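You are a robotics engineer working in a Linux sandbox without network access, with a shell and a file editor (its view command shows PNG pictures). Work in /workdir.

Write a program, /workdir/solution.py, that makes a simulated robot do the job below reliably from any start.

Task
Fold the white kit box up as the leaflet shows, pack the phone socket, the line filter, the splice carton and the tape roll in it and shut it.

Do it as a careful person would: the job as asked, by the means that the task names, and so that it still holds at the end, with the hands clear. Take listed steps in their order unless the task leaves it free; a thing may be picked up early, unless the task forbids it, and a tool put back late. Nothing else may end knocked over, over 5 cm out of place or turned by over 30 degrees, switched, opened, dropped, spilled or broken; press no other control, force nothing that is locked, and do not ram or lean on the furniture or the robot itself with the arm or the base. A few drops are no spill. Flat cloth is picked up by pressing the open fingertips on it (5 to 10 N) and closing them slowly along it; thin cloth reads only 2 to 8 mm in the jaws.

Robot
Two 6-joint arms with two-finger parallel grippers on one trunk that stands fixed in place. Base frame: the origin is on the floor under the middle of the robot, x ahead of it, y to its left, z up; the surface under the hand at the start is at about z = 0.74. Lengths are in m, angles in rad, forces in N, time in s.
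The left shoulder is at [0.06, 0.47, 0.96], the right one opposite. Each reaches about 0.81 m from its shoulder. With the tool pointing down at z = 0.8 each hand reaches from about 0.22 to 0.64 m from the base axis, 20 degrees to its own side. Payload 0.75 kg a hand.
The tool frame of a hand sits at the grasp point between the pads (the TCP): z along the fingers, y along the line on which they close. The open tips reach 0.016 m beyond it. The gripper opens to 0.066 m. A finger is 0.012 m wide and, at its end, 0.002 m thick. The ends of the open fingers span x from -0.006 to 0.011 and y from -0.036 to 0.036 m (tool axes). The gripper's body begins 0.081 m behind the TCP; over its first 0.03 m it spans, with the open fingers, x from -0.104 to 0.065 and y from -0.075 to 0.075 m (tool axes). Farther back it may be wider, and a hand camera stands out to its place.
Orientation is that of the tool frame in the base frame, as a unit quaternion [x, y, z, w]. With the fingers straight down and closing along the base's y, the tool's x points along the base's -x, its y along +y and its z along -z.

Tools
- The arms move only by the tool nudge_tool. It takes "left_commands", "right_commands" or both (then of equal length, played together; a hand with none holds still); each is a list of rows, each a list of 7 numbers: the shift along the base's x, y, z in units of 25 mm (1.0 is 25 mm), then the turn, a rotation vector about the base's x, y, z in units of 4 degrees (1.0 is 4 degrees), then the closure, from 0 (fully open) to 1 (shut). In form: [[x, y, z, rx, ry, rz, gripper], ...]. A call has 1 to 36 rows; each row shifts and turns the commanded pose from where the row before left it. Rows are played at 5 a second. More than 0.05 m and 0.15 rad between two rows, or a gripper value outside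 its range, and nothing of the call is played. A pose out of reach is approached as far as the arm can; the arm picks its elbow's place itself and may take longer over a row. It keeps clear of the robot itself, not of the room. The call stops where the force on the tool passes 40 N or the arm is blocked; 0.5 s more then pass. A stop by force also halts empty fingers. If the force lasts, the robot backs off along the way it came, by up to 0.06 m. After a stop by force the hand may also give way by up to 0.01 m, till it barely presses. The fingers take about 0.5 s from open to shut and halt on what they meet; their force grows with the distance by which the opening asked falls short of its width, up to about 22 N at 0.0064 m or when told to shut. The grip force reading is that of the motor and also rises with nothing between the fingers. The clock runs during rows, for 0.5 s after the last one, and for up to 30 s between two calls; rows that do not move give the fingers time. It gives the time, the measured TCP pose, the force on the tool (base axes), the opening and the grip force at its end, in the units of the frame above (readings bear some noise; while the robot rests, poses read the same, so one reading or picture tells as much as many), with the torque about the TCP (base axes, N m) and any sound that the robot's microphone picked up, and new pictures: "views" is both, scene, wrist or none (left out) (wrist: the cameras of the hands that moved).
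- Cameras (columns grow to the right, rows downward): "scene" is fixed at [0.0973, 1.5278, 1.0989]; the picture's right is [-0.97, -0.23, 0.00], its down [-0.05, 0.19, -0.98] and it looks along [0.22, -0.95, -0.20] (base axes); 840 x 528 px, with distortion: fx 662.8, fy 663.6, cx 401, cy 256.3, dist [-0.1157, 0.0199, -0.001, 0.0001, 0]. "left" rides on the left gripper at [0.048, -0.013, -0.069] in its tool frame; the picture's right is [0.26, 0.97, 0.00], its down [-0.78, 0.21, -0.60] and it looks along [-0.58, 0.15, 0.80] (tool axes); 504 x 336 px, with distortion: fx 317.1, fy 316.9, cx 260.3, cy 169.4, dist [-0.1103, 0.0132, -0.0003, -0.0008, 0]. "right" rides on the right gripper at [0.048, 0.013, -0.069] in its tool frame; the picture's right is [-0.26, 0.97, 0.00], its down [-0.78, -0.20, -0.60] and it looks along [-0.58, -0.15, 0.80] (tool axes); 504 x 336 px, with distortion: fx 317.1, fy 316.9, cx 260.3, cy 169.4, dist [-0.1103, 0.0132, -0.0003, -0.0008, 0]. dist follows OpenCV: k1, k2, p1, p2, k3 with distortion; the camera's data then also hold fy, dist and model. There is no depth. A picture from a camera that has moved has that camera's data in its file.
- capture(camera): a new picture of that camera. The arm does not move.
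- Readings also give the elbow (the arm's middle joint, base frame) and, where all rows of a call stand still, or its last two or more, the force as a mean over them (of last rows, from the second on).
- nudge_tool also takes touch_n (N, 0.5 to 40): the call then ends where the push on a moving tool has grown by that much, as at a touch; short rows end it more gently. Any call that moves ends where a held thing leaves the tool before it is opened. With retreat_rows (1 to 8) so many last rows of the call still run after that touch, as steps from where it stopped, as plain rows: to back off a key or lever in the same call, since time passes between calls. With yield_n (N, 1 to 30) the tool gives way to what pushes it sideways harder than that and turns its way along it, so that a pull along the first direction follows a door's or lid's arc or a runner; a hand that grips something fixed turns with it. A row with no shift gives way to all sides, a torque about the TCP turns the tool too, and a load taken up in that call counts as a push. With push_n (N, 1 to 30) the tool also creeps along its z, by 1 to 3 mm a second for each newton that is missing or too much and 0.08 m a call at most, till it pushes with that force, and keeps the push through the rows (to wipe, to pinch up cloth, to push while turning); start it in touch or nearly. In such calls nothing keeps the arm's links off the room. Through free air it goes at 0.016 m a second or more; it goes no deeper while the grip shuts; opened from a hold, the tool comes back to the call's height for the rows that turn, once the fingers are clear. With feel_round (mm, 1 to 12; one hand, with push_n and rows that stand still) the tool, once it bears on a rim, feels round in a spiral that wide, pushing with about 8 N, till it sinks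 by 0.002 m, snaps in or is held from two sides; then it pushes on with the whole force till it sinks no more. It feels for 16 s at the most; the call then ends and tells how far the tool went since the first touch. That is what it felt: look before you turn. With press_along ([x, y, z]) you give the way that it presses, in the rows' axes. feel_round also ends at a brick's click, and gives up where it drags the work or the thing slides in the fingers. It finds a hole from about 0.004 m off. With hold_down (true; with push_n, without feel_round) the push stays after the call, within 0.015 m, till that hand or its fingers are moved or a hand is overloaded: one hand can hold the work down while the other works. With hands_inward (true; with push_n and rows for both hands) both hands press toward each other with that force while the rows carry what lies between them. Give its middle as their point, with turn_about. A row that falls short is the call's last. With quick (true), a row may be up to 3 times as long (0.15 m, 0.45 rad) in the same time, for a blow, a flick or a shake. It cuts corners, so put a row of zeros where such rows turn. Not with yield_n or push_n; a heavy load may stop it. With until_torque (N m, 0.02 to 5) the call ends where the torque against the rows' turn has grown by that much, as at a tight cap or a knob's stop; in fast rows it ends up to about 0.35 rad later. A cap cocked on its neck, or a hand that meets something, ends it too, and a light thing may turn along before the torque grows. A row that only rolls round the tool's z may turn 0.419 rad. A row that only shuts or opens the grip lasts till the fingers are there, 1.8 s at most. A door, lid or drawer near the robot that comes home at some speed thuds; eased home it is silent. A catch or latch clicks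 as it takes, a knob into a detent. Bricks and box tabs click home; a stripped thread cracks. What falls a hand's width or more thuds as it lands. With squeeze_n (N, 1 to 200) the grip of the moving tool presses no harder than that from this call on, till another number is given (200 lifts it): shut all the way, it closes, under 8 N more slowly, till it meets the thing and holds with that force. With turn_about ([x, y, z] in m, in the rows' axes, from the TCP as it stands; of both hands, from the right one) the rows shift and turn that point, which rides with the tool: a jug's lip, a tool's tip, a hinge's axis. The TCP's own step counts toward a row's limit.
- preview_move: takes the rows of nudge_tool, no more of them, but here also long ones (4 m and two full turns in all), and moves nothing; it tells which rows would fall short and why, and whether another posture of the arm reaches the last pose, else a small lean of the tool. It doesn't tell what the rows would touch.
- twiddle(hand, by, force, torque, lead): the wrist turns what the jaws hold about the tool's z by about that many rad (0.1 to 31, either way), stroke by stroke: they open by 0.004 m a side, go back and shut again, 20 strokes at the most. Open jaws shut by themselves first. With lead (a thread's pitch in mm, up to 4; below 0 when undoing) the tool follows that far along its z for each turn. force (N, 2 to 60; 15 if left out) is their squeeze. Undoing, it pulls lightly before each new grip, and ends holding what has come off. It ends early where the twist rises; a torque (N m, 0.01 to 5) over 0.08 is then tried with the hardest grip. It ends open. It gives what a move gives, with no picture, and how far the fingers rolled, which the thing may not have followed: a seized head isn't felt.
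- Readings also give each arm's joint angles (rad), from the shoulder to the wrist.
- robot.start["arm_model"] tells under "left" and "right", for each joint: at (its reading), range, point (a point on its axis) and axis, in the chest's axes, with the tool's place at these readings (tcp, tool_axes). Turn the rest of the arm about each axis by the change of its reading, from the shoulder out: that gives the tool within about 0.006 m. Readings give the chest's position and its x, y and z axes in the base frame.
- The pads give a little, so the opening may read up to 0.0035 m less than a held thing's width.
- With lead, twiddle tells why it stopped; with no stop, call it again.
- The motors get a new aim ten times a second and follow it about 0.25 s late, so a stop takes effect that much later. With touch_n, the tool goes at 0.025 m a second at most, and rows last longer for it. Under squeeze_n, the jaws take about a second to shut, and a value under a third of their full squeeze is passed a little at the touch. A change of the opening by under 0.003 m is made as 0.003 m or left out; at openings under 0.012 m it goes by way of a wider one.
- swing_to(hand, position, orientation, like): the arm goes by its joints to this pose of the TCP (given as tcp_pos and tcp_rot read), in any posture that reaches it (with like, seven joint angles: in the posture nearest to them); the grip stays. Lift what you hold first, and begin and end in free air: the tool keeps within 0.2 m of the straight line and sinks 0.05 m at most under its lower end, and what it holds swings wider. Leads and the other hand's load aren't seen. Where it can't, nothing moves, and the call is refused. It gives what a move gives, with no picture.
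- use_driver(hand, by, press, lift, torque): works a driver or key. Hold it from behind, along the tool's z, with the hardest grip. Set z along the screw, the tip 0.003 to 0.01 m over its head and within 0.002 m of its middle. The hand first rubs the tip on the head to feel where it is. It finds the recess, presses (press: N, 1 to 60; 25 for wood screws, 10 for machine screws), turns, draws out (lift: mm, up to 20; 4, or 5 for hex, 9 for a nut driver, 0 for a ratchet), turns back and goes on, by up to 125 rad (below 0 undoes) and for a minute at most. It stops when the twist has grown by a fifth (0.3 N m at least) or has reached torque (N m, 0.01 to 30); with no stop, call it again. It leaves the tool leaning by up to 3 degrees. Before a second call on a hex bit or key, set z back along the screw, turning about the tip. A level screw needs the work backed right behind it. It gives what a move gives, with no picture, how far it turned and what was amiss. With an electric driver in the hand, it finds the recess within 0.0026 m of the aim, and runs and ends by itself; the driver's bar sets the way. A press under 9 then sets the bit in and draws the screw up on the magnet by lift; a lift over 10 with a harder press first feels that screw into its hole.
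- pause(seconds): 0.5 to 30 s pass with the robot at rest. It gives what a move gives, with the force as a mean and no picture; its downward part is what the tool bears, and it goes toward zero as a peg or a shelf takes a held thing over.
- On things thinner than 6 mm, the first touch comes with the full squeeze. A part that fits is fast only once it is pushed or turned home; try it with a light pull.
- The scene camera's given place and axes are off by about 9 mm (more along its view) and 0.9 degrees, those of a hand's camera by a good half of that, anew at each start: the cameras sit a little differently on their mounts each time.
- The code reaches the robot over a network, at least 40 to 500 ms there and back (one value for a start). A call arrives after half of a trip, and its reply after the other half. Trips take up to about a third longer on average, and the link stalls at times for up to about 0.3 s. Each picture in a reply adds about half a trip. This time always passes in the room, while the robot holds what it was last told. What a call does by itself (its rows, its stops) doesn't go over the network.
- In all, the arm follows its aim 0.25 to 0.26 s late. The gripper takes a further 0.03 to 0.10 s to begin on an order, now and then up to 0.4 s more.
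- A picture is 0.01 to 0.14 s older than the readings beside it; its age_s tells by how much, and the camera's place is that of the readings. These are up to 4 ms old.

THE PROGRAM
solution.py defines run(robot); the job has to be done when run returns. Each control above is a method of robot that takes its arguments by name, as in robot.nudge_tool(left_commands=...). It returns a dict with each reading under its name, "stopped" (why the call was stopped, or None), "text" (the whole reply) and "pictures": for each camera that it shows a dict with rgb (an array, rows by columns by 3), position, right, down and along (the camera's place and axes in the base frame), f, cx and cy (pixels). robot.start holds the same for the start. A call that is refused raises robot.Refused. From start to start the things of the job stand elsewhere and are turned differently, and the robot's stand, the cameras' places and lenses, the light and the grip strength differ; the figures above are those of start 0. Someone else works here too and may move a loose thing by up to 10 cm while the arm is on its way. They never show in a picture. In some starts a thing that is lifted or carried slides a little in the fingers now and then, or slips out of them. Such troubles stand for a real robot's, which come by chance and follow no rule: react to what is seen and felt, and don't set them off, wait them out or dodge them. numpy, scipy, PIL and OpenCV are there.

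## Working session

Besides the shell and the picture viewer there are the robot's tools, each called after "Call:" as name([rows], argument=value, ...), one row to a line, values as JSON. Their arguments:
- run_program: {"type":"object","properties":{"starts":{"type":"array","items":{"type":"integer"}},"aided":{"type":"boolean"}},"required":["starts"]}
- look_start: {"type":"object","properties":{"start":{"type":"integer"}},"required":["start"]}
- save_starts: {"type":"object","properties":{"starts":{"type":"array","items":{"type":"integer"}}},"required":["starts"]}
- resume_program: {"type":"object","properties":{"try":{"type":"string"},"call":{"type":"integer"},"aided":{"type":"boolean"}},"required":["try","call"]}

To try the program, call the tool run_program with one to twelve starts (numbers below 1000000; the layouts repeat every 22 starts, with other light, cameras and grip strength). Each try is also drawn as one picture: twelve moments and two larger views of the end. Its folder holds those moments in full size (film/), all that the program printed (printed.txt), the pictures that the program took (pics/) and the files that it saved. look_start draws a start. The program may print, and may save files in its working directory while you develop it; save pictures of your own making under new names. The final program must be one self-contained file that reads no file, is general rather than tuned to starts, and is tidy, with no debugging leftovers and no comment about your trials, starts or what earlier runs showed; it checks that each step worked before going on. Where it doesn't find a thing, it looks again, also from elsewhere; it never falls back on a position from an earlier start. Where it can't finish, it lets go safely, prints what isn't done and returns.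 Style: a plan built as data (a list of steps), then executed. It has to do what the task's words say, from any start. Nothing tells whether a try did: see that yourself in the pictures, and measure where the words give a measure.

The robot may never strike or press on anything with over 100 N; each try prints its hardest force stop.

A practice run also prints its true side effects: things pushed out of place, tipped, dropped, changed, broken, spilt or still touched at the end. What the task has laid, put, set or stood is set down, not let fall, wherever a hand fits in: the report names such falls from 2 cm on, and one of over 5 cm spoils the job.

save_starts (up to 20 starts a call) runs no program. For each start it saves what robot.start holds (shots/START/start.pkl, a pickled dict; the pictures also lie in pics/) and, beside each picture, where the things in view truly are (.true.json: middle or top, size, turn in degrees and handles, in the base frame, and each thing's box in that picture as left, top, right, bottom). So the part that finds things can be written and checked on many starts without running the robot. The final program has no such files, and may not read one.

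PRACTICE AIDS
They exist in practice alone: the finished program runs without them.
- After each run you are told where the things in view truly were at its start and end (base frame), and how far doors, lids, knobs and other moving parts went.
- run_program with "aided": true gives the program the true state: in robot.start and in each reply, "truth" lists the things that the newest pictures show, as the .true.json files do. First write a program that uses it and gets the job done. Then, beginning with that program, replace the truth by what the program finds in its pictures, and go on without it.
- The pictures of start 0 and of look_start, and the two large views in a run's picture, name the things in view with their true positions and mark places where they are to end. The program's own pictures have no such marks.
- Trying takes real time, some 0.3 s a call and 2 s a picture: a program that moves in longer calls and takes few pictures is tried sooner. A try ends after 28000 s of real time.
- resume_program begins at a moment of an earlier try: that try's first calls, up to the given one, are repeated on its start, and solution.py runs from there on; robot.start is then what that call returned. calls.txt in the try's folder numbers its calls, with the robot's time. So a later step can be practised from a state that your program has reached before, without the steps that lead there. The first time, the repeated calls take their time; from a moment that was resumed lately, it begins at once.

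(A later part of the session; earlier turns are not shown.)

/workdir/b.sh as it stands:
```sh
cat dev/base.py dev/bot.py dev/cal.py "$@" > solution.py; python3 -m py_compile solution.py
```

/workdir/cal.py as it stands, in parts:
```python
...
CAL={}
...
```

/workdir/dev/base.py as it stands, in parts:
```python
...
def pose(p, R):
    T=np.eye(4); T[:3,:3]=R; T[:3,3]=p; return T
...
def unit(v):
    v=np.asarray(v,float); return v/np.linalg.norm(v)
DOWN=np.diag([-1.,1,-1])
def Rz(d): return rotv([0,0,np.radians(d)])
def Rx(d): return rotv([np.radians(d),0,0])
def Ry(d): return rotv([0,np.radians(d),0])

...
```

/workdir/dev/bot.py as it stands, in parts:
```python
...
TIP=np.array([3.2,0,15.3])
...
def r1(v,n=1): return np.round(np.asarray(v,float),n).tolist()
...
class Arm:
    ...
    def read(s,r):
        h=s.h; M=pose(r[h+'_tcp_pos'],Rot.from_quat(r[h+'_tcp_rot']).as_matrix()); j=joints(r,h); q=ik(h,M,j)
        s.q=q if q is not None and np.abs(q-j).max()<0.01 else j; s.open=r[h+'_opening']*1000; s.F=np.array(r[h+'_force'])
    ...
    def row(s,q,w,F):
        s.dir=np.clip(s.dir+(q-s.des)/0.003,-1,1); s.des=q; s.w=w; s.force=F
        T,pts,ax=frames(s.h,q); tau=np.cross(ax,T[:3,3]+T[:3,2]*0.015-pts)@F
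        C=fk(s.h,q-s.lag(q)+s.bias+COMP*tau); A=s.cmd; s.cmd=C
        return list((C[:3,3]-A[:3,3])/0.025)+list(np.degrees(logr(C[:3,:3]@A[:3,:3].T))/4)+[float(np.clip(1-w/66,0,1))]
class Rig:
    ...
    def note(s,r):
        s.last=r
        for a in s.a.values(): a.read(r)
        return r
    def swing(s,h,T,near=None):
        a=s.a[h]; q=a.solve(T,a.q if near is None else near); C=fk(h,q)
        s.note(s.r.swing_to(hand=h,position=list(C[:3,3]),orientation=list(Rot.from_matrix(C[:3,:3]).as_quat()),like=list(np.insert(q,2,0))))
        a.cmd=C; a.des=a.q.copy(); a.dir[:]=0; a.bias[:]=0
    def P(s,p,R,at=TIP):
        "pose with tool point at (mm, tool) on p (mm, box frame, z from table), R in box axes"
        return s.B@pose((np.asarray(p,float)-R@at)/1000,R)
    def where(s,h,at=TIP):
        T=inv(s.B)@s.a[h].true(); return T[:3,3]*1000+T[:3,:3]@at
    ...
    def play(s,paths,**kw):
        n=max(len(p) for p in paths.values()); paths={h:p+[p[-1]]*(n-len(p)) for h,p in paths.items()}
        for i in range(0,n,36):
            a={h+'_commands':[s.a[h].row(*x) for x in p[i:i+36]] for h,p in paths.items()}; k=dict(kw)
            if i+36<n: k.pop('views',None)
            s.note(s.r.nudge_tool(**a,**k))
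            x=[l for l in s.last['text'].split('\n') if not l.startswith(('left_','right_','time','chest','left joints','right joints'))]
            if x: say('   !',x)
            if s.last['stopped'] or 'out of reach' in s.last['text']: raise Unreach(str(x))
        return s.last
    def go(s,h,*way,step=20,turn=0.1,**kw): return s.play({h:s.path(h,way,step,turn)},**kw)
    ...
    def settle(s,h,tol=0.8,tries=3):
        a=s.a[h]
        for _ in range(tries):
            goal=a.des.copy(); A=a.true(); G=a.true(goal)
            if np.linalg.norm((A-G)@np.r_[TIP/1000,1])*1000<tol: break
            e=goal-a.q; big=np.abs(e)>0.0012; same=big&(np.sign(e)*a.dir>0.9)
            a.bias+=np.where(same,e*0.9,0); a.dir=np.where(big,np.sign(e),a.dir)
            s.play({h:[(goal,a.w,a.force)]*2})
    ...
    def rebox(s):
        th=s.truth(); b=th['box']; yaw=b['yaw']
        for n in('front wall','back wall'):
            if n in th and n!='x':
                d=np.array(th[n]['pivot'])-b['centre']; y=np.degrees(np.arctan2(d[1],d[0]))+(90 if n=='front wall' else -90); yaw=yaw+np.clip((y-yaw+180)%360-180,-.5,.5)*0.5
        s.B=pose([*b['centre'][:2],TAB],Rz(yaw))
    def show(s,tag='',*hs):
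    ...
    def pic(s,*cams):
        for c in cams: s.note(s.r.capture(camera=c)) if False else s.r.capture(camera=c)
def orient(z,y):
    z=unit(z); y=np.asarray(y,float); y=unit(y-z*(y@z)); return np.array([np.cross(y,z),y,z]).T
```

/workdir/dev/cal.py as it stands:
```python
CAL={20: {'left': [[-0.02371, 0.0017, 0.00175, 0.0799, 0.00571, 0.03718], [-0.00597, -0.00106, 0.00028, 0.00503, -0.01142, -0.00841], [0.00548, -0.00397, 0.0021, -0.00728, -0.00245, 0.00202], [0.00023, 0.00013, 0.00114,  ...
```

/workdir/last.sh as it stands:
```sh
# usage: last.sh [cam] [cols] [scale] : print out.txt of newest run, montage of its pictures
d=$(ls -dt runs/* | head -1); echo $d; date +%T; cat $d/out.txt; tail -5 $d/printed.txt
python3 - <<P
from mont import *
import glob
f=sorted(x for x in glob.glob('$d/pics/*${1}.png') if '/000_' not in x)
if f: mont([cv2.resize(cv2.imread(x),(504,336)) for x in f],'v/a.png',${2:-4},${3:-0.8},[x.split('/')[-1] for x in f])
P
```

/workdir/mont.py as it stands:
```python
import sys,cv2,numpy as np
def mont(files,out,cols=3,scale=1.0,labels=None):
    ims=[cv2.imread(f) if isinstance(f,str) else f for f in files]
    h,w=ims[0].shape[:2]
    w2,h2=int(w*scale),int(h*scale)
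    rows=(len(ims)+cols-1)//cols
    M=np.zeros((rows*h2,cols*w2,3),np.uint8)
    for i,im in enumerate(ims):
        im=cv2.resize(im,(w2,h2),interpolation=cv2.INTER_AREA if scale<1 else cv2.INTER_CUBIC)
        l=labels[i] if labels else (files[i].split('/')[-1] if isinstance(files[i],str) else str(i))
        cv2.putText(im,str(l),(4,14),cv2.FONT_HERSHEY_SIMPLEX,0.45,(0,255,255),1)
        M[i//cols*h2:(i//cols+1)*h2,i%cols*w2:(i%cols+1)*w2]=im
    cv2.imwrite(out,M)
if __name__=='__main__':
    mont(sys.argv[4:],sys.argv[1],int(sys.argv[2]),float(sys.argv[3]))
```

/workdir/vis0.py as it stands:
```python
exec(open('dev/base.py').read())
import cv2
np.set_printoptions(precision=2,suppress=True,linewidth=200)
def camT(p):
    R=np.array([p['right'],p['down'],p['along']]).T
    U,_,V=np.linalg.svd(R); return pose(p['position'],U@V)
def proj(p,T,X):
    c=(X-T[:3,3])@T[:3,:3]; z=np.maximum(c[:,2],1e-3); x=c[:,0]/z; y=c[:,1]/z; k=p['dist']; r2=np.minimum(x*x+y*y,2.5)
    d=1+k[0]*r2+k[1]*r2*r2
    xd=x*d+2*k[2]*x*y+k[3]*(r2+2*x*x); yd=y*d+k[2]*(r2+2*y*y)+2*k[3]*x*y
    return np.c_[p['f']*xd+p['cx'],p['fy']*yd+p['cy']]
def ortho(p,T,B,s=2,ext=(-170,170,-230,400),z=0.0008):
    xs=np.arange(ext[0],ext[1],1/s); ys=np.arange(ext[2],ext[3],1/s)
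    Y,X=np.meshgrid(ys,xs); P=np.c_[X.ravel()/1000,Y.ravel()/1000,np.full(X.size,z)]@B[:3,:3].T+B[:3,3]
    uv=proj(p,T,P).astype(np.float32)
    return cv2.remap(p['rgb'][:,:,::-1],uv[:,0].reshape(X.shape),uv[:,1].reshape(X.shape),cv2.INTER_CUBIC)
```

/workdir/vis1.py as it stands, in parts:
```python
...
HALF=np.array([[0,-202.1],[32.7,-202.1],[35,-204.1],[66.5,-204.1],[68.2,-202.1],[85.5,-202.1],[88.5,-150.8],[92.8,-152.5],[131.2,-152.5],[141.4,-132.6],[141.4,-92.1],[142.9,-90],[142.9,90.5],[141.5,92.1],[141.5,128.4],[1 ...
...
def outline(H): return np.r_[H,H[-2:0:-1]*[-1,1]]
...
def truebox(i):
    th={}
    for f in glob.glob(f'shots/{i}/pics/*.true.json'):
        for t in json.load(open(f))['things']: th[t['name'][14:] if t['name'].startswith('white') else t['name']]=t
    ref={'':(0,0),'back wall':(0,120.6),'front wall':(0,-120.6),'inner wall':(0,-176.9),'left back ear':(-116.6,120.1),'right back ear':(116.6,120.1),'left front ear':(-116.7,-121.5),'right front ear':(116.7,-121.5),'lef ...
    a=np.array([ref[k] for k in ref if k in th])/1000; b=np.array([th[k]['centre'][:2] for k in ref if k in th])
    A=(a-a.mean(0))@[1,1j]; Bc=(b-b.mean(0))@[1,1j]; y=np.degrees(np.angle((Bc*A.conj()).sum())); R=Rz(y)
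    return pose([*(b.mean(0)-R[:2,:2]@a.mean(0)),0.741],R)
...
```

```bash
cd /workdir && sh last.sh right 2 0.9
```

```text
runs/011_start14
07:45:13
settled in[79.8, 31.1, 11.7] out[145.8, 30.7, 9.9] t9 l[112.8, 30.9, 10.8] e[0.8, 0.9, 1.6] w66.0 F[1, -1, -2] g0.0 | box 0,0,1 yaw-0 tilt0 
down in[79.3, 30.7, 0.2] out[145.1, 30.6, -1.5] t10 l[112.2, 30.7, -0.7] e[0.2, 0.7, -0.3] w65.9 F[6, -5, 25] g0.1 | box 0,0,1 yaw-0 tilt0 
rolled in[79.2, 31.1, 1.1] out[110.6, 31.0, 24.0] t13 l[94.9, 31.1, 12.6] e[-7.4, 1.1, -5.7] w38.8 F[1, -3, 14] g0.0 | box 0,0,1 yaw1 tilt0 
rolled in[79.8, 30.4, 1.3] out[102.3, 30.7, 31.1] t14 l[91.1, 30.5, 16.2] e[-3.7, 0.5, -6.8] w37.4 F[-4, 2, 25] g0.0 | box 1,-0,1 yaw-0 tilt0 
open in[79.7, 30.1, 1.2] out[117.1, 29.7, 52.3] t16 l[98.4, 29.9, 26.7] e[0.5, -0.1, -0.8] w63.3 F[-6, 10, 20] g0.0 | box 1,-0,1 yaw-0 tilt0 
up in[59.1, 29.3, 29.0] out[96.8, 28.9, 82.7] t18 l[78.0, 29.1, 55.8] e[-0.9, -0.9, -1.2] w65.6 F[6, -8, -7] g0.0 | box -19,-2,31 yaw1 tilt1 BW-3
wait t21 | box -19,-1,33 yaw1 tilt3 BW-4
wait t25 | box -19,-1,34 yaw1 tilt3 BW-4
wait t28 | box -19,-1,34 yaw1 tilt3 BW-4
```

View /workdir/v/a.png

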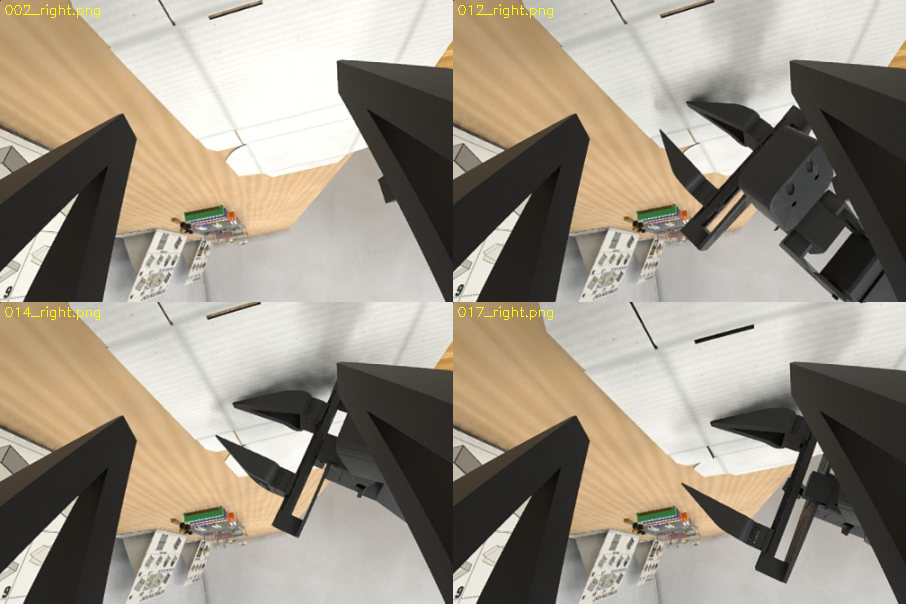

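```bash
cd /workdir
cat > dev/e5.py <<'P'
def main(robot):
    g=Rig(robot,CAL[14]); g.rebox(); h='left'; a=g.a[h]
    g.swing('right',g.P([-90,-150,120],Rx(35)@Rz(90)@DOWN)); g.pic('right')
    R0=Rz(-90)@DOWN     # tool y along box +x
    g.swing(h,g.P([0,70,60],R0))
    g.go(h,g.P([0,70,8],R0),(g.P([0,70,0],R0),66,[0,0,-6],3),(g.P([-25,70,0],R0),66,[-2,0,-6],5),(None,None,[0,0,0],1),g.P([-25,70,40],R0)); g.show('drag',h); g.pic('right'); g.note(robot.pause(seconds=0.5)); g.rebox()
    def inner(w): return TIP+[0,w/2,0]
    def sh(t): g.show(f'{t} in{r1(g.where(h,inner(a.open)))} out{r1(g.where(h,inner(-a.open)))}',h)
    X=[-81,10,0.3]
    g.go(h,g.P([-81,10,20],Ry(-8)@R0,inner(66))); g.settle(h); sh('settled')
    g.go(h,(g.P(X,Ry(-8)@R0,inner(66)),66,None,4),(None,None,[0,0,-10],2)); sh('down')
    g.go(h,(g.P(X,Ry(-8)@R0,inner(62)),50,None,2),squeeze_n=2); sh('close')
    for th in(5,10,20,30,45,60):
        e=np.array([91+52*np.cos(np.radians(th)),52*np.sin(np.radians(th))])-[82,0]
        w=np.linalg.norm(e); ph=np.degrees(np.arctan2(e[1],e[0]))
        g.go(h,(g.P(X,Ry(-8+ph)@R0,inner(w)),30,None,2)); sh(f'th{th}')
        if th in(10,30,60): g.pic('right')
    g.go(h,(g.P(X,Ry(-8+ph)@R0,inner(66)),66,None,3)); sh('open')
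    g.go(h,(None,None,[0,0,0],2),(g.P([-50,10,30],Ry(-8+ph)@R0,inner(66)),66,[0,0,0],4)); sh('up'); g.pic('right')
    for i in range(2): g.note(robot.pause(seconds=3)); g.show('wait')
P
sh b.sh dev/e5.py
```

```text
(no output)
```

Call:
run_program(starts=[14], aided=true)

```text
start 14: the program ran to its end; ended at 35 s after 26 calls; force stops 0; side effects: none; picture: runs/012_start14/film.png
truly, at the start (base frame, m): white kit box middle [0.421, 0.092, 0.741], turned 6.0 degrees; phone socket middle [0.322, -0.235, 0.752], turned -99.0 degrees; white kit box inside top [0.421, 0.093, 0.742], turned 6.0 degrees; line filter middle [0.441, -0.206, 0.751], turned -88.0 degrees; splice carton middle [0.549, -0.219, 0.752], turned -80.0 degrees; tape roll middle [0.652, -0.23, 0.749], turned -173.0 degrees; white kit box inner wall middle [0.44, -0.084, 0.741], turned to -0.0 degrees (shut 90.0, open 0.0); white kit box left side middle [0.304, 0.079, 0.741], turned to 0.0 degrees (shut 90.0, open 0.0); white kit box wall top middle [0.437, -0.057, 0.741], turned to -0.0 degrees (shut 90.0, open 0.0); white kit box left front ear middle [0.318, -0.041, 0.741], turned to -0.0 degrees (shut 90.0, open 0.0); white kit box front wall middle [0.434, -0.028, 0.741], turned to -0.0 degrees (shut 90.0, open 0.0); white kit box left back ear middle [0.292, 0.199, 0.741], turned to 0.0 degrees (shut 90.0, open 0.0); white kit box back wall middle [0.408, 0.212, 0.741], turned to -0.0 degrees (shut 90.0, open 0.0); white kit box right front ear middle [0.55, -0.017, 0.741], turned to -0.0 degrees (shut 90.0, open 0.0); white kit box left lid wing middle [0.287, 0.32, 0.741], turned to 0.0 degrees (shut 90.0, open 0.0); white kit box right side middle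 [0.537, 0.104, 0.741], turned to 0.0 degrees (shut 90.0, open 0.0)
truly, at the end (base frame, m): white kit box middle [0.412, 0.087, 0.741], turned 7.0 degrees; phone socket middle [0.322, -0.235, 0.752], turned -99.0 degrees; white kit box inside top [0.412, 0.088, 0.742], turned 7.0 degrees; line filter middle [0.441, -0.206, 0.751], turned -88.0 degrees; splice carton middle [0.549, -0.219, 0.752], turned -80.0 degrees; tape roll middle [0.652, -0.23, 0.749], turned -173.0 degrees; white kit box left side middle [0.298, 0.073, 0.751], turned to 22.4 degrees (shut 90.0, open 0.0); white kit box left front ear middle [0.313, -0.048, 0.751], turned to -0.0 degrees (shut 90.0, open 0.0); white kit box left back ear middle [0.284, 0.192, 0.751], turned to 0.1 degrees (shut 90.0, open 0.0); white kit box back wall middle [0.397, 0.207, 0.741], turned to -0.0 degrees (shut 90.0, open 0.0); white kit box wall top middle [0.431, -0.061, 0.741], turned to -0.0 degrees (shut 90.0, open 0.0); white kit box inner wall middle [0.434, -0.089, 0.741], turned to -0.0 degrees (shut 90.0, open 0.0); white kit box front wall middle [0.427, -0.033, 0.741], turned to 0.1 degrees (shut 90.0, open 0.0); white kit box right side middle [0.529, 0.102, 0.741], turned to 0.2 degrees (shut 90.0, open 0.0); white kit box right back ear middle [0.513, 0.221, 0.741], turned to 0.2 degrees (shut 90.0, open 0.0); white kit box right front ear middle [0.543, -0.019, 0.741], turned to 0.2 degrees (shut 90.0, open 0.0)
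truly, parts that move: white kit box inner wall turns from 90 (shut) to 0 (open) degrees: -0 at the start, -0 to -0 on the way, -0 at the end; white kit box left side turns from 90 (shut) to 0 (open) degrees: 0 at the start, 0 to 50.5 on the way, 22.4 at the end; white kit box wall top turns from 90 (shut) to 0 (open) degrees: -0 at the start, -0 to -0 on the way, -0 at the end; white kit box left front ear turns from 90 (shut) to 0 (open) degrees: -0 at the start, -0 to -0 on the way, -0 at the end; white kit box front wall turns from 90 (shut) to 0 (open) degrees: -0 at the start, -0 to 0.2 on the way, 0.1 at the end; white kit box left back ear turns from 90 (shut) to 0 (open) degrees: 0 at the start, 0 to 0.1 on the way, 0.1 at the end; white kit box back wall turns from 90 (shut) to 0 (open) degrees: -0 at the start, -0 to 0.1 on the way, -0 at the end; white kit box right front ear turns from 90 (shut) to 0 (open) degrees: -0 at the start, -0 to 0.2 on the way, 0.2 at the end
```

```bash
cd /workdir && sh last.sh right 3 0.8
```

```text
runs/012_start14
07:47:37
drag t8 l[-23.3, 68.1, 41.0] e[1.7, -1.9, 1.0] w66.0 F[-1, 0, -5] g0.0 | box -19,-1,1 yaw-0 tilt0 
settled in[-79.5, 10.3, 19.4] out[-144.8, 10.0, 10.1] t14 l[-112.1, 10.1, 14.8] e[1.5, 0.1, -0.6] w66.0 F[4, -10, -5] g0.1 | box 0,0,1 yaw0 tilt0 
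down in[-80.1, 12.0, 0.7] out[-145.4, 12.1, -8.9] t16 l[-112.7, 12.1, -4.1] e[0.9, 2.1, 0.2] w66.0 F[-1, 1, 13] g0.0 | box 0,0,1 yaw0 tilt0 
close in[-80.7, 11.9, 0.6] out[-141.9, 12.2, -8.3] t17 l[-111.3, 12.1, -3.9] e[0.4, 2.1, 0.1] w61.9 F[-3, 2, 14] g6.0 | box 0,0,1 yaw0 tilt0 
th5 in[-80.3, 11.7, 0.6] out[-142.0, 12.0, -3.8] t18 l[-111.1, 11.9, -1.6] e[0.3, 1.9, 0.1] w61.9 F[-5, 9, 16] g3.4 | box 0,0,1 yaw0 tilt0 LS5
th10 in[-80.1, 11.6, 0.6] out[-141.8, 11.8, 0.8] t19 l[-111.0, 11.7, 0.7] e[0.5, 1.7, 0.1] w61.7 F[-7, 10, 15] g3.1 | box 0,0,1 yaw0 tilt0 LS11
th20 in[-80.1, 11.4, 0.7] out[-140.6, 11.5, 10.1] t20 l[-110.3, 11.4, 5.4] e[0.6, 1.4, 0.3] w61.2 F[-7, 10, 15] g1.8 | box 0,0,1 yaw0 tilt0 LS21
th30 in[-82.3, 8.9, 1.1] out[-136.1, 9.0, 18.1] t22 l[-109.2, 8.9, 9.6] e[0.4, -1.1, 0.1] w56.4 F[-2, 1, 13] g4.9 | box 2,-1,1 yaw0 tilt0 LS30
th45 in[-83.0, 8.2, 1.5] out[-129.4, 8.7, 28.6] t23 l[-106.2, 8.4, 15.0] e[0.0, -1.6, -0.3] w53.7 F[-8, 10, 15] g4.2 | box 3,-2,1 yaw1 tilt0 LS44
th60 in[-84.9, 6.5, 2.0] out[-120.2, 6.9, 35.4] t25 l[-102.6, 6.7, 18.7] e[-1.1, -3.3, -1.4] w48.6 F[-10, 11, 16] g4.5 | box 8,-3,1 yaw1 tilt0 LS50
open in[-81.4, 5.1, 1.5] out[-128.3, 5.6, 46.1] t26 l[-104.8, 5.3, 23.8] e[-0.2, -4.7, 0.5] w64.7 F[5, -7, 6] g0.2 | box 11,-4,1 yaw1 tilt0 LS22
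up in[-46.7, 11.0, 32.5] out[-94.2, 10.9, 78.2] t28 l[-70.5, 11.0, 55.3] e[3.2, 1.0, 2.4] w66.0 F[-10, 11, 4] g0.0 | box 10,-3,1 yaw1 tilt0 LS22
wait t31 | box 10,-3,1 yaw1 tilt0 LS22
wait t35 | box 10,-3,1 yaw1 tilt0 LS22
```

View /workdir/v/a.png

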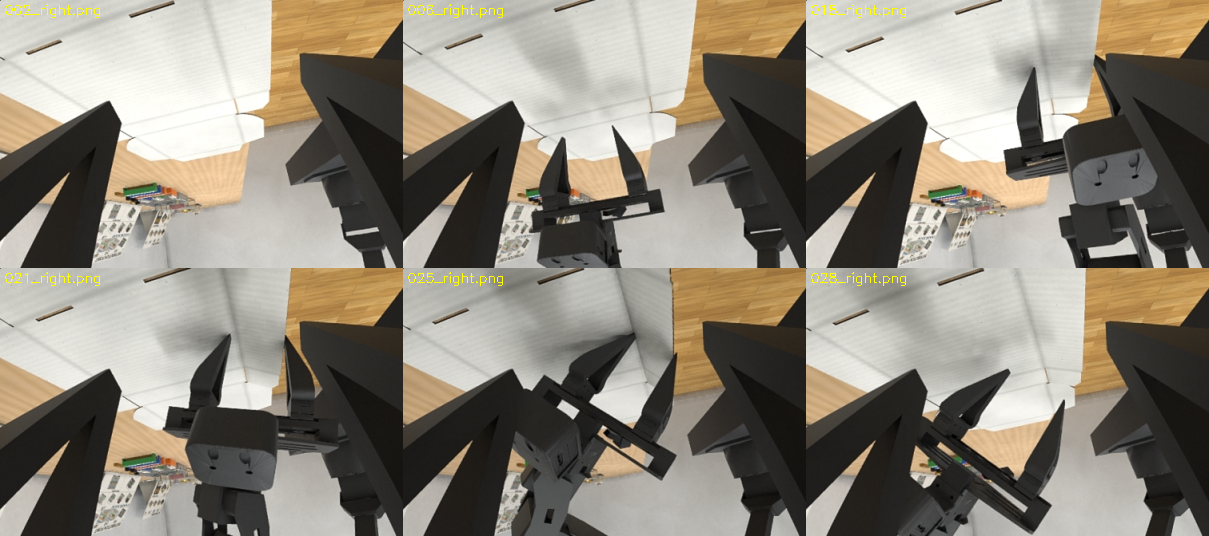

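```bash
cd /workdir
cat > an14.py <<'P'
exec(open('vis1.py').read())
from mont import mont
ims=[]
for i in range(22):
    r=pickle.load(open(f'shots/{i}/start.pkl','rb')); B=pose([0,0,0.74],np.eye(3))
    ext=(150,950,-450,850); p=r['pictures']['scene']
    o=ortho(p,camT(p),B,0.27,ext,0)[::-1,::-1].copy()
    def px(x,y): return (int((ext[3]-y*1000)*.27),int((ext[1]-x*1000)*.27))
    for x in(0.2,0.4,0.6,0.8):
        for y in(-.4,-.2,0,.2,.4,.6,.8): cv2.circle(o,px(x,y),2 if y==0 else 1,(255,0,0),-1)
    Bx=truebox(i); O=np.c_[outline(HALF)/1000,np.zeros(len(outline(HALF)))]@Bx[:3,:3].T+Bx[:3,3]
    cv2.polylines(o,[np.array([px(*q[:2]) for q in O])],True,(0,0,255),1)
    ims.append(o)
mont(ims,'v/a.png',4,1.0,list(range(22)))
P
python3 an14.py
```

```text
(no output)
```

View /workdir/v/a.png

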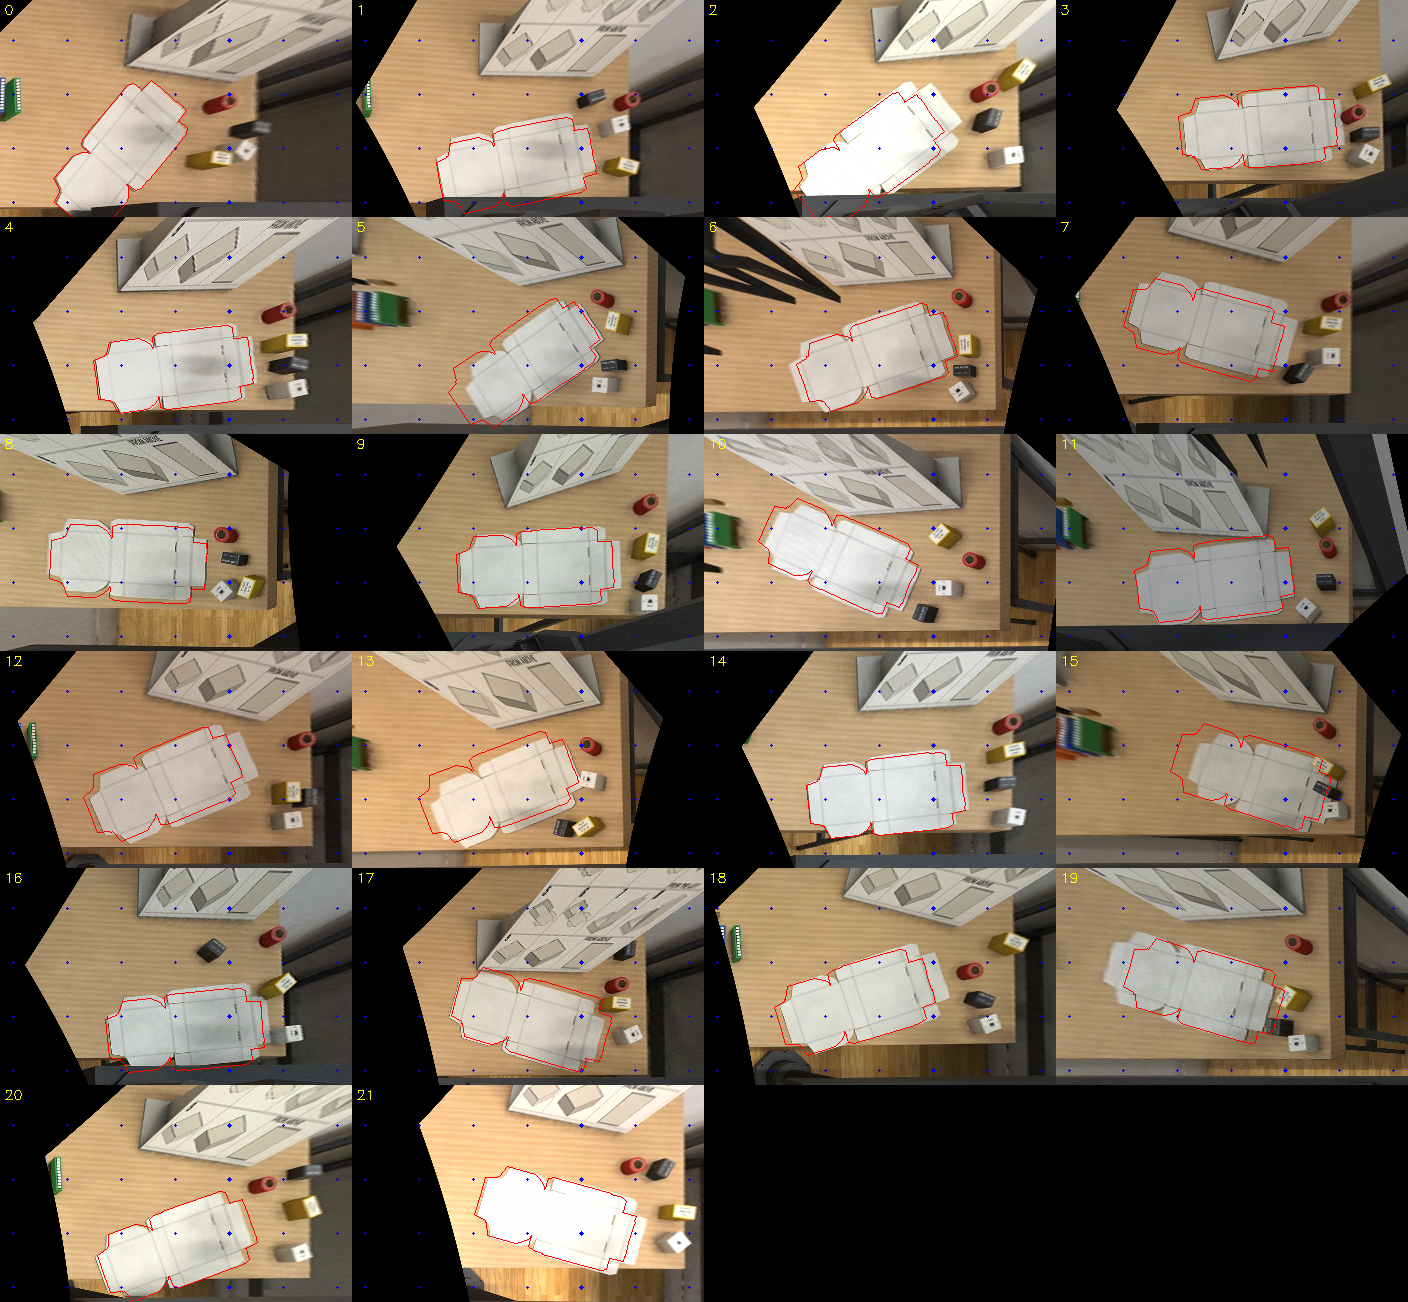

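```bash
cd /workdir && cat >> dev/bot.py <<'P'
UPV=np.array([0,0,1.]); EX=np.array([1.,0,0]); EY=np.array([0,1.,0])
def tilt(d,th,sg=1):
    d=unit(d); c,s=np.cos(np.radians(th)),np.sin(np.radians(th))
    return orient(-c*UPV+s*d,sg*(c*d+s*UPV))
def low(w,sg=1): return TIP+[0,-sg*w/2,0]
def sind(a): return np.sin(np.radians(a))
def cosd(a): return np.cos(np.radians(a))
P
cat > dev/e6.py <<'P'
def main(robot):
    g=Rig(robot,CAL[14]); g.rebox(); h='left'; a=g.a[h]
    g.swing('right',g.P([0,-150,140],Rx(35)@Rz(90)@DOWN)); g.pic('right')
    R0=Rz(-90)@DOWN
    g.swing(h,g.P([0,70,60],R0))
    g.go(h,g.P([0,70,8],R0),(g.P([0,70,0],R0),66,[0,0,-6],3),(g.P([-25,70,0],R0),66,[-2,0,-6],5),(None,None,[0,0,0],1),g.P([-25,70,40],R0)); g.show('drag',h); g.pic('right'); g.note(robot.pause(seconds=0.5)); g.rebox()
    def sh(t,sg): g.show(f'{t} in{r1(g.where(h,low(a.open,sg)))} out{r1(g.where(h,low(-a.open,sg)))}',h)
    for o,sg,ph0 in((EX,1,-1.5),(-EX,-1,-8)):
        g.note(robot.pause(seconds=0.5)); g.rebox()
        X=o*80+[0,40,0.3]
        def Q(ph,w,up=0): return g.P(X+UPV*up,tilt(o,ph,sg),low(w,sg))
        g.go(h,Q(ph0,66,70),Q(ph0,66,14)); g.settle(h)
        g.go(h,(Q(ph0,66),66,None,4),(None,None,[0,0,-11],2)); sh('down',sg)
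        g.go(h,(Q(ph0,62),50,None,2),squeeze_n=2); sh('close',sg)
        for ph in(3,8,16):
            g.go(h,(Q(ph,61),45,None,1)); sh(f'ph{ph}',sg)
        g.go(h,(Q(30,58),40,None,3),(Q(52,54),35,None,4)); sh('ph52',sg)
        X=o*86+[0,40,0.3]
        for w0,w1 in((50,48),(32,28)):
            g.go(h,(Q(52,66),66,None,3),(Q(4,66),66,None,9)); sh('back',sg)
            g.go(h,(Q(4,w0),15,None,3),(None,None,None,2),squeeze_n=4); sh('close',sg)
            g.go(h,(Q(48,w1),15,None,8)); sh('roll',sg)
        g.go(h,(Q(48,12),12,None,4),squeeze_n=8); sh('over',sg); g.pic('right')
        g.go(h,(Q(48,50),50,None,4)); sh('open',sg)
        g.go(h,(None,None,[0,0,0],1),g.P(X-o*20+UPV*10,tilt(o,30,sg),low(50,sg)),(g.P(X-o*20+UPV*80,tilt(o,0,sg),low(50,sg)),66)); sh('up',sg); g.pic('right')
    for i in range(2): g.note(robot.pause(seconds=5)); g.show('wait')
P
sh b.sh dev/e6.py
```

```text
(no output)
```

Call:
run_program(starts=[14], aided=true)

```text
start 14: the program crashed; ended at 54 s after 36 calls; force stops 0; side effects: kit box is still touched; kit box left side is still touched; picture: runs/013_start14/film.png
truly, at the start (base frame, m): white kit box middle [0.421, 0.092, 0.741], turned 6.0 degrees; phone socket middle [0.322, -0.235, 0.752], turned -99.0 degrees; white kit box inside top [0.421, 0.093, 0.742], turned 6.0 degrees; line filter middle [0.441, -0.206, 0.751], turned -88.0 degrees; splice carton middle [0.549, -0.219, 0.752], turned -80.0 degrees; tape roll middle [0.652, -0.23, 0.749], turned -173.0 degrees; white kit box inner wall middle [0.44, -0.084, 0.741], turned to -0.0 degrees (shut 90.0, open 0.0); white kit box left side middle [0.304, 0.079, 0.741], turned to 0.0 degrees (shut 90.0, open 0.0); white kit box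 wall top middle [0.437, -0.057, 0.741], turned to -0.0 degrees (shut 90.0, open 0.0); white kit box left front ear middle [0.318, -0.041, 0.741], turned to -0.0 degrees (shut 90.0, open 0.0); white kit box front wall middle [0.434, -0.028, 0.741], turned to -0.0 degrees (shut 90.0, open 0.0); white kit box left back ear middle [0.292, 0.199, 0.741], turned to 0.0 degrees (shut 90.0, open 0.0); white kit box back wall middle [0.408, 0.212, 0.741], turned to -0.0 degrees (shut 90.0, open 0.0); white kit box right front ear middle [0.55, -0.017, 0.741], turned to -0.0 degrees (shut 90.0, open 0.0); white kit box left lid wing middle [0.287, 0.32, 0.741], turned to 0.0 degrees (shut 90.0, open 0.0); white kit box right side middle [0.537, 0.104, 0.741], turned to 0.0 degrees (shut 90.0, open 0.0)
truly, at the end (base frame, m): white kit box middle [0.4, 0.093, 0.741], turned 5.0 degrees; phone socket middle [0.322, -0.235, 0.752], turned -99.0 degrees; white kit box inside top [0.4, 0.094, 0.742], turned 5.0 degrees; line filter middle [0.441, -0.206, 0.751], turned -88.0 degrees; splice carton middle [0.549, -0.219, 0.752], turned -80.0 degrees; tape roll middle [0.652, -0.23, 0.749], turned -173.0 degrees; white kit box left side middle [0.284, 0.082, 0.741], turned to 0.6 degrees (shut 90.0, open 0.0); white kit box left back ear middle [0.273, 0.201, 0.741], turned to 0.3 degrees (shut 90.0, open 0.0); white kit box back wall middle [0.389, 0.213, 0.741], turned to 0.1 degrees (shut 90.0, open 0.0); white kit box wall top middle [0.414, -0.056, 0.741], turned to -0.0 degrees (shut 90.0, open 0.0); white kit box inner wall middle [0.417, -0.083, 0.741], turned to -0.0 degrees (shut 90.0, open 0.0); white kit box front wall middle [0.412, -0.027, 0.741], turned to 0.1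 degrees (shut 90.0, open 0.0); white kit box left front ear middle [0.295, -0.039, 0.741], turned to 0.2 degrees (shut 90.0, open 0.0); white kit box right front ear middle [0.528, -0.017, 0.741], turned to 0.2 degrees (shut 90.0, open 0.0); white kit box left lid wing middle [0.269, 0.323, 0.741], turned to -0.0 degrees (shut 90.0, open 0.0); white kit box lid middle [0.378, 0.329, 0.741], turned to -0.1 degrees (shut 90.0, open 0.0)
truly, parts that move: white kit box inner wall turns from 90 (shut) to 0 (open) degrees: -0 at the start, -0 to -0 on the way, -0 at the end; white kit box left side turns from 90 (shut) to 0 (open) degrees: 0 at the start, 0 to 0.6 on the way, 0.6 at the end; white kit box wall top turns from 90 (shut) to 0 (open) degrees: -0 at the start, -0 to -0 on the way, -0 at the end; white kit box left front ear turns from 90 (shut) to 0 (open) degrees: -0 at the start, -0 to 0.3 on the way, 0.2 at the end; white kit box front wall turns from 90 (shut) to 0 (open) degrees: -0 at the start, -0 to 0.1 on the way, 0.1 at the end; white kit box left back ear turns from 90 (shut) to 0 (open) degrees: 0 at the start, 0 to 0.3 on the way, 0.3 at the end; white kit box back wall turns from 90 (shut) to 0 (open) degrees: -0 at the start, -0 to 0.1 on the way, 0.1 at the end; white kit box right front ear turns from 90 (shut) to 0 (open) degrees: -0 at the start, -0 to 0.3 on the way, 0.2 at the end
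Traceback (most recent call last):
  File "solution.py", line 70, in run
    try: main(L)
         ~~~~^^^
  File "solution.py", line 242, in main
    g.go(h,(Q(ph,61),45,None,1)); sh(f'ph{ph}',sg)
    ~~~~^^^^^^^^^^^^^^^^^^^^^^^^
  File "solution.py", line 186, in go
    def go(s,h,*way,step=20,turn=0.1,**kw): return s.play({h:s.path(h,way,step,turn)},**kw)
                                                   ~~~~~~^^^^^^^^^^^^^^^^^^^^^^^^^^^^^^^^^^
  File "solution.py", line 181, in play
    s.note(s.r.nudge_tool(**a,**k))
           ~~~~~~~~~~~~~~^^^^^^^^^
  File "solution.py", line 22, in g
    t=time.time(); r=f(**k); r['wall']=time.time()-t; s.log.append((n,k,r)); return r
                     ~^^^^^
Refused: row 1 steps farther than a row can; nothing moved
```

```bash
cd /workdir && sh last.sh right 3 0.8
```

```text
runs/013_start14
07:52:45
drag t8 l[-24.4, 68.3, 40.4] e[0.6, -1.7, 0.4] w66.0 F[-1, 1, -6] g0.0 | box -17,-0,1 yaw-0 tilt0 
down in[80.4, 39.4, 0.2] out[146.3, 40.0, -1.5] t17 l[113.3, 39.7, -0.7] e[0.3, -0.3, -0.1] w65.9 F[8, -7, 14] g0.0 | box 0,0,1 yaw-0 tilt0 
close in[81.1, 39.6, 0.2] out[142.5, 40.2, -1.1] t18 l[111.8, 39.9, -0.5] e[0.8, -0.1, 0.0] w61.4 F[9, -7, 6] g4.5 | box 0,0,1 yaw-0 tilt0 
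ph3 in[81.6, 40.9, 0.3] out[140.1, 41.5, 3.3] t19 l[110.8, 41.2, 1.8] e[0.4, 1.2, -0.1] w58.6 F[10, -9, 4] g3.8 | box -2,1,1 yaw-0 tilt0 RS5
ph8 in[81.4, 40.9, 0.4] out[139.2, 41.6, 8.4] t20 l[110.3, 41.3, 4.4] e[0.1, 1.3, -0.2] w58.4 F[11, -9, 5] g3.0 | box -3,1,1 yaw-0 tilt0 RS11
ph16 in[83.4, 41.1, 0.9] out[126.0, 41.0, 12.9] t21 l[104.7, 41.1, 6.9] e[-4.6, 1.1, -1.8] w44.3 F[4, -5, 6] g0.0 | box -1,1,1 yaw-0 tilt0 
ph52 in[82.9, 41.1, 2.0] out[104.0, 41.0, 27.5] t23 l[93.5, 41.1, 14.8] e[-3.2, 1.1, -6.8] w33.2 F[1, -2, 12] g0.0 | box 0,2,1 yaw-0 tilt0 
back in[84.6, 39.1, 0.3] out[150.5, 39.0, 4.8] t26 l[117.5, 39.0, 2.6] e[-1.4, -1.0, -0.0] w66.0 F[-7, 6, 13] g0.1 | box 1,1,1 yaw-0 tilt0 
close in[89.4, 38.7, 0.4] out[122.9, 38.8, 2.4] t29 l[106.1, 38.8, 1.4] e[-4.8, -1.2, -0.7] w33.5 F[-1, 1, 5] g0.9 | box 6,-1,1 yaw1 tilt0 
roll in[90.4, 41.5, 1.6] out[100.7, 41.4, 12.5] t31 l[95.5, 41.4, 7.0] e[-6.5, 1.4, -11.1] w15.0 F[0, 0, 10] g0.1 | box 8,2,1 yaw1 tilt0 
back in[88.6, 41.3, 0.3] out[153.7, 41.4, 5.3] t34 l[121.1, 41.3, 2.8] e[2.2, 1.3, 0.2] w65.3 F[-5, 5, 13] g0.1 | box 6,2,1 yaw-0 tilt0 
close in[83.8, 43.0, 0.3] out[122.5, 43.5, 3.0] t36 l[103.1, 43.2, 1.6] e[1.1, 3.2, 0.2] w38.8 F[7, -5, 8] g0.1 | box 1,4,1 yaw1 tilt0 
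roll in[85.9, 42.1, 1.1] out[96.4, 42.2, 12.3] t38 l[91.1, 42.2, 6.7] e[-4.2, 2.2, -4.0] w15.3 F[0, -1, 14] g0.0 | box 5,5,1 yaw-0 tilt0 
over in[86.4, 42.1, 1.1] out[93.3, 42.1, 8.7] t39 l[89.9, 42.1, 4.9] e[-0.2, 2.1, 0.1] w10.3 F[-3, 4, 21] g0.0 | box 5,5,1 yaw-0 tilt0 
open in[86.2, 41.1, 1.0] out[119.1, 41.4, 37.0] t41 l[102.7, 41.3, 19.0] e[-0.1, 1.3, 0.1] w48.8 F[-2, 3, 7] g0.0 | box 5,5,1 yaw-0 tilt0 
up in[61.2, 40.8, 79.6] out[124.8, 41.2, 80.1] t44 l[93.0, 41.0, 79.9] e[2.0, 1.0, -0.4] w63.6 F[-10, 10, 0] g0.1 | box -4,3,1 yaw-1 tilt0 
down in[-81.7, 37.6, 0.6] out[-144.7, 37.8, -8.5] t53 l[-113.2, 37.7, -4.0] e[-0.5, -2.3, 0.3] w63.7 F[-3, 6, 15] g0.2 | box 0,-0,1 yaw-0 tilt0 
close in[-81.9, 37.4, 0.7] out[-141.0, 37.7, -7.8] t54 l[-111.4, 37.5, -3.5] e[-0.7, -2.5, 0.5] w59.7 F[-4, 6, 16] g12.4 | box 0,-0,1 yaw-0 tilt0 
           ~~~~~~~~~~~~^^
Refused: row 1 steps farther than a row can; nothing moved
```

```bash
cd /workdir && python3 - <<'P'
s=open('dev/bot.py').read()
s=s.replace("""            a={h+'_commands':[s.a[h].row(*x) for x in p[i:i+36]] for h,p in paths.items()}; k=dict(kw)
""","""            a={h+'_commands':[s.a[h].row(*x) for x in p[i:i+36]] for h,p in paths.items()}; k=dict(kw)
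            if any(np.linalg.norm(r[:3])>1.95 or np.linalg.norm(r[3:6])>2.1 for v in a.values() for r in v): k['quick']=True
""")
open('dev/bot.py','w').write(s)
s=open('dev/e6.py').read()
s=s.replace("""        for ph in(3,8,16):
            g.go(h,(Q(ph,61),45,None,1)); sh(f'ph{ph}',sg)
        g.go(h,(Q(30,58),40,None,3),(Q(52,54),35,None,4)); sh('ph52',sg)
""","""        g.go(h,(Q(22,60),40,None,2),(Q(50,56),35,None,2)); sh('ph50',sg)
""").replace("(EX,1,-1.5)","(EX,1,-2)")
open('dev/e6.py','w').write(s)
P
sh b.sh dev/e6.py
```

```text
(no output)
```

Call:
run_program(starts=[14], aided=true)

```text
start 14: the program ran to its end; ended at 84 s after 46 calls; force stops 0; side effects: none; picture: runs/014_start14/film.png
truly, at the start (base frame, m): white kit box middle [0.421, 0.092, 0.741], turned 6.0 degrees; phone socket middle [0.322, -0.235, 0.752], turned -99.0 degrees; white kit box inside top [0.421, 0.093, 0.742], turned 6.0 degrees; line filter middle [0.441, -0.206, 0.751], turned -88.0 degrees; splice carton middle [0.549, -0.219, 0.752], turned -80.0 degrees; tape roll middle [0.652, -0.23, 0.749], turned -173.0 degrees; white kit box inner wall middle [0.44, -0.084, 0.741], turned to -0.0 degrees (shut 90.0, open 0.0); white kit box left side middle [0.304, 0.079, 0.741], turned to 0.0 degrees (shut 90.0, open 0.0); white kit box wall top middle [0.437, -0.057, 0.741], turned to -0.0 degrees (shut 90.0, open 0.0); white kit box left front ear middle [0.318, -0.041, 0.741], turned to -0.0 degrees (shut 90.0, open 0.0); white kit box front wall middle [0.434, -0.028, 0.741], turned to -0.0 degrees (shut 90.0, open 0.0); white kit box left back ear middle [0.292, 0.199, 0.741], turned to 0.0 degrees (shut 90.0, open 0.0); white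 kit box back wall middle [0.408, 0.212, 0.741], turned to -0.0 degrees (shut 90.0, open 0.0); white kit box right front ear middle [0.55, -0.017, 0.741], turned to -0.0 degrees (shut 90.0, open 0.0); white kit box left lid wing middle [0.287, 0.32, 0.741], turned to 0.0 degrees (shut 90.0, open 0.0); white kit box right side middle [0.537, 0.104, 0.741], turned to 0.0 degrees (shut 90.0, open 0.0)
truly, at the end (base frame, m): white kit box middle [0.416, 0.103, 0.741], turned 8.0 degrees; phone socket middle [0.322, -0.235, 0.752], turned -99.0 degrees; white kit box inside top [0.416, 0.104, 0.742], turned 8.0 degrees; line filter middle [0.441, -0.206, 0.751], turned -88.0 degrees; splice carton middle [0.549, -0.219, 0.752], turned -80.0 degrees; tape roll middle [0.652, -0.23, 0.749], turned -173.0 degrees; white kit box left side middle [0.317, 0.088, 0.766], turned to 68.5 degrees (shut 90.0, open 0.0); white kit box left back ear middle [0.299, 0.206, 0.765], turned to -0.1 degrees (shut 90.0, open 0.0); white kit box inner wall middle [0.443, -0.072, 0.741], turned to 0.4 degrees (shut 90.0, open 0.0); white kit box wall top middle [0.438, -0.045, 0.741], turned to 0.1 degrees (shut 90.0, open 0.0); white kit box front wall middle [0.434, -0.017, 0.741], turned to -0.5 degrees (shut 90.0, open 0.0); white kit box left front ear middle [0.335, -0.032, 0.765], turned to 0.1 degrees (shut 90.0, open 0.0); white kit box back wall middle [0.399, 0.222, 0.741], turned to -0.1 degrees (shut 90.0, open 0.0); white kit box right front ear middle [0.55, 0.0, 0.742], turned to 1.2 degrees (shut 90.0, open 0.0); white kit box left lid wing middle [0.274, 0.325, 0.741], turned to 1.4 degrees (shut 90.0, open 0.0); white kit box right side middle [0.532, 0.12, 0.741], turned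 to -0.1 degrees (shut 90.0, open 0.0)
truly, parts that move: white kit box inner wall turns from 90 (shut) to 0 (open) degrees: -0 at the start, -0 to 0.4 on the way, 0.4 at the end; white kit box left side turns from 90 (shut) to 0 (open) degrees: 0 at the start, 0 to 128.7 on the way, 68.5 at the end; white kit box wall top turns from 90 (shut) to 0 (open) degrees: -0 at the start, -0 to 0.1 on the way, 0.1 at the end; white kit box left front ear turns from 90 (shut) to 0 (open) degrees: -0 at the start, -0 to 0.2 on the way, 0.1 at the end; white kit box front wall turns from 90 (shut) to 0 (open) degrees: -0 at the start, -0.5 to 0.2 on the way, -0.5 at the end; white kit box left back ear turns from 90 (shut) to 0 (open) degrees: 0 at the start, -0.1 to 0.1 on the way, -0.1 at the end; white kit box back wall turns from 90 (shut) to 0 (open) degrees: -0 at the start, -0.1 to 0.3 on the way, -0.1 at the end; white kit box right front ear turns from 90 (shut) to 0 (open) degrees: -0 at the start, -0 to 1.2 on the way, 1.2 at the end
```

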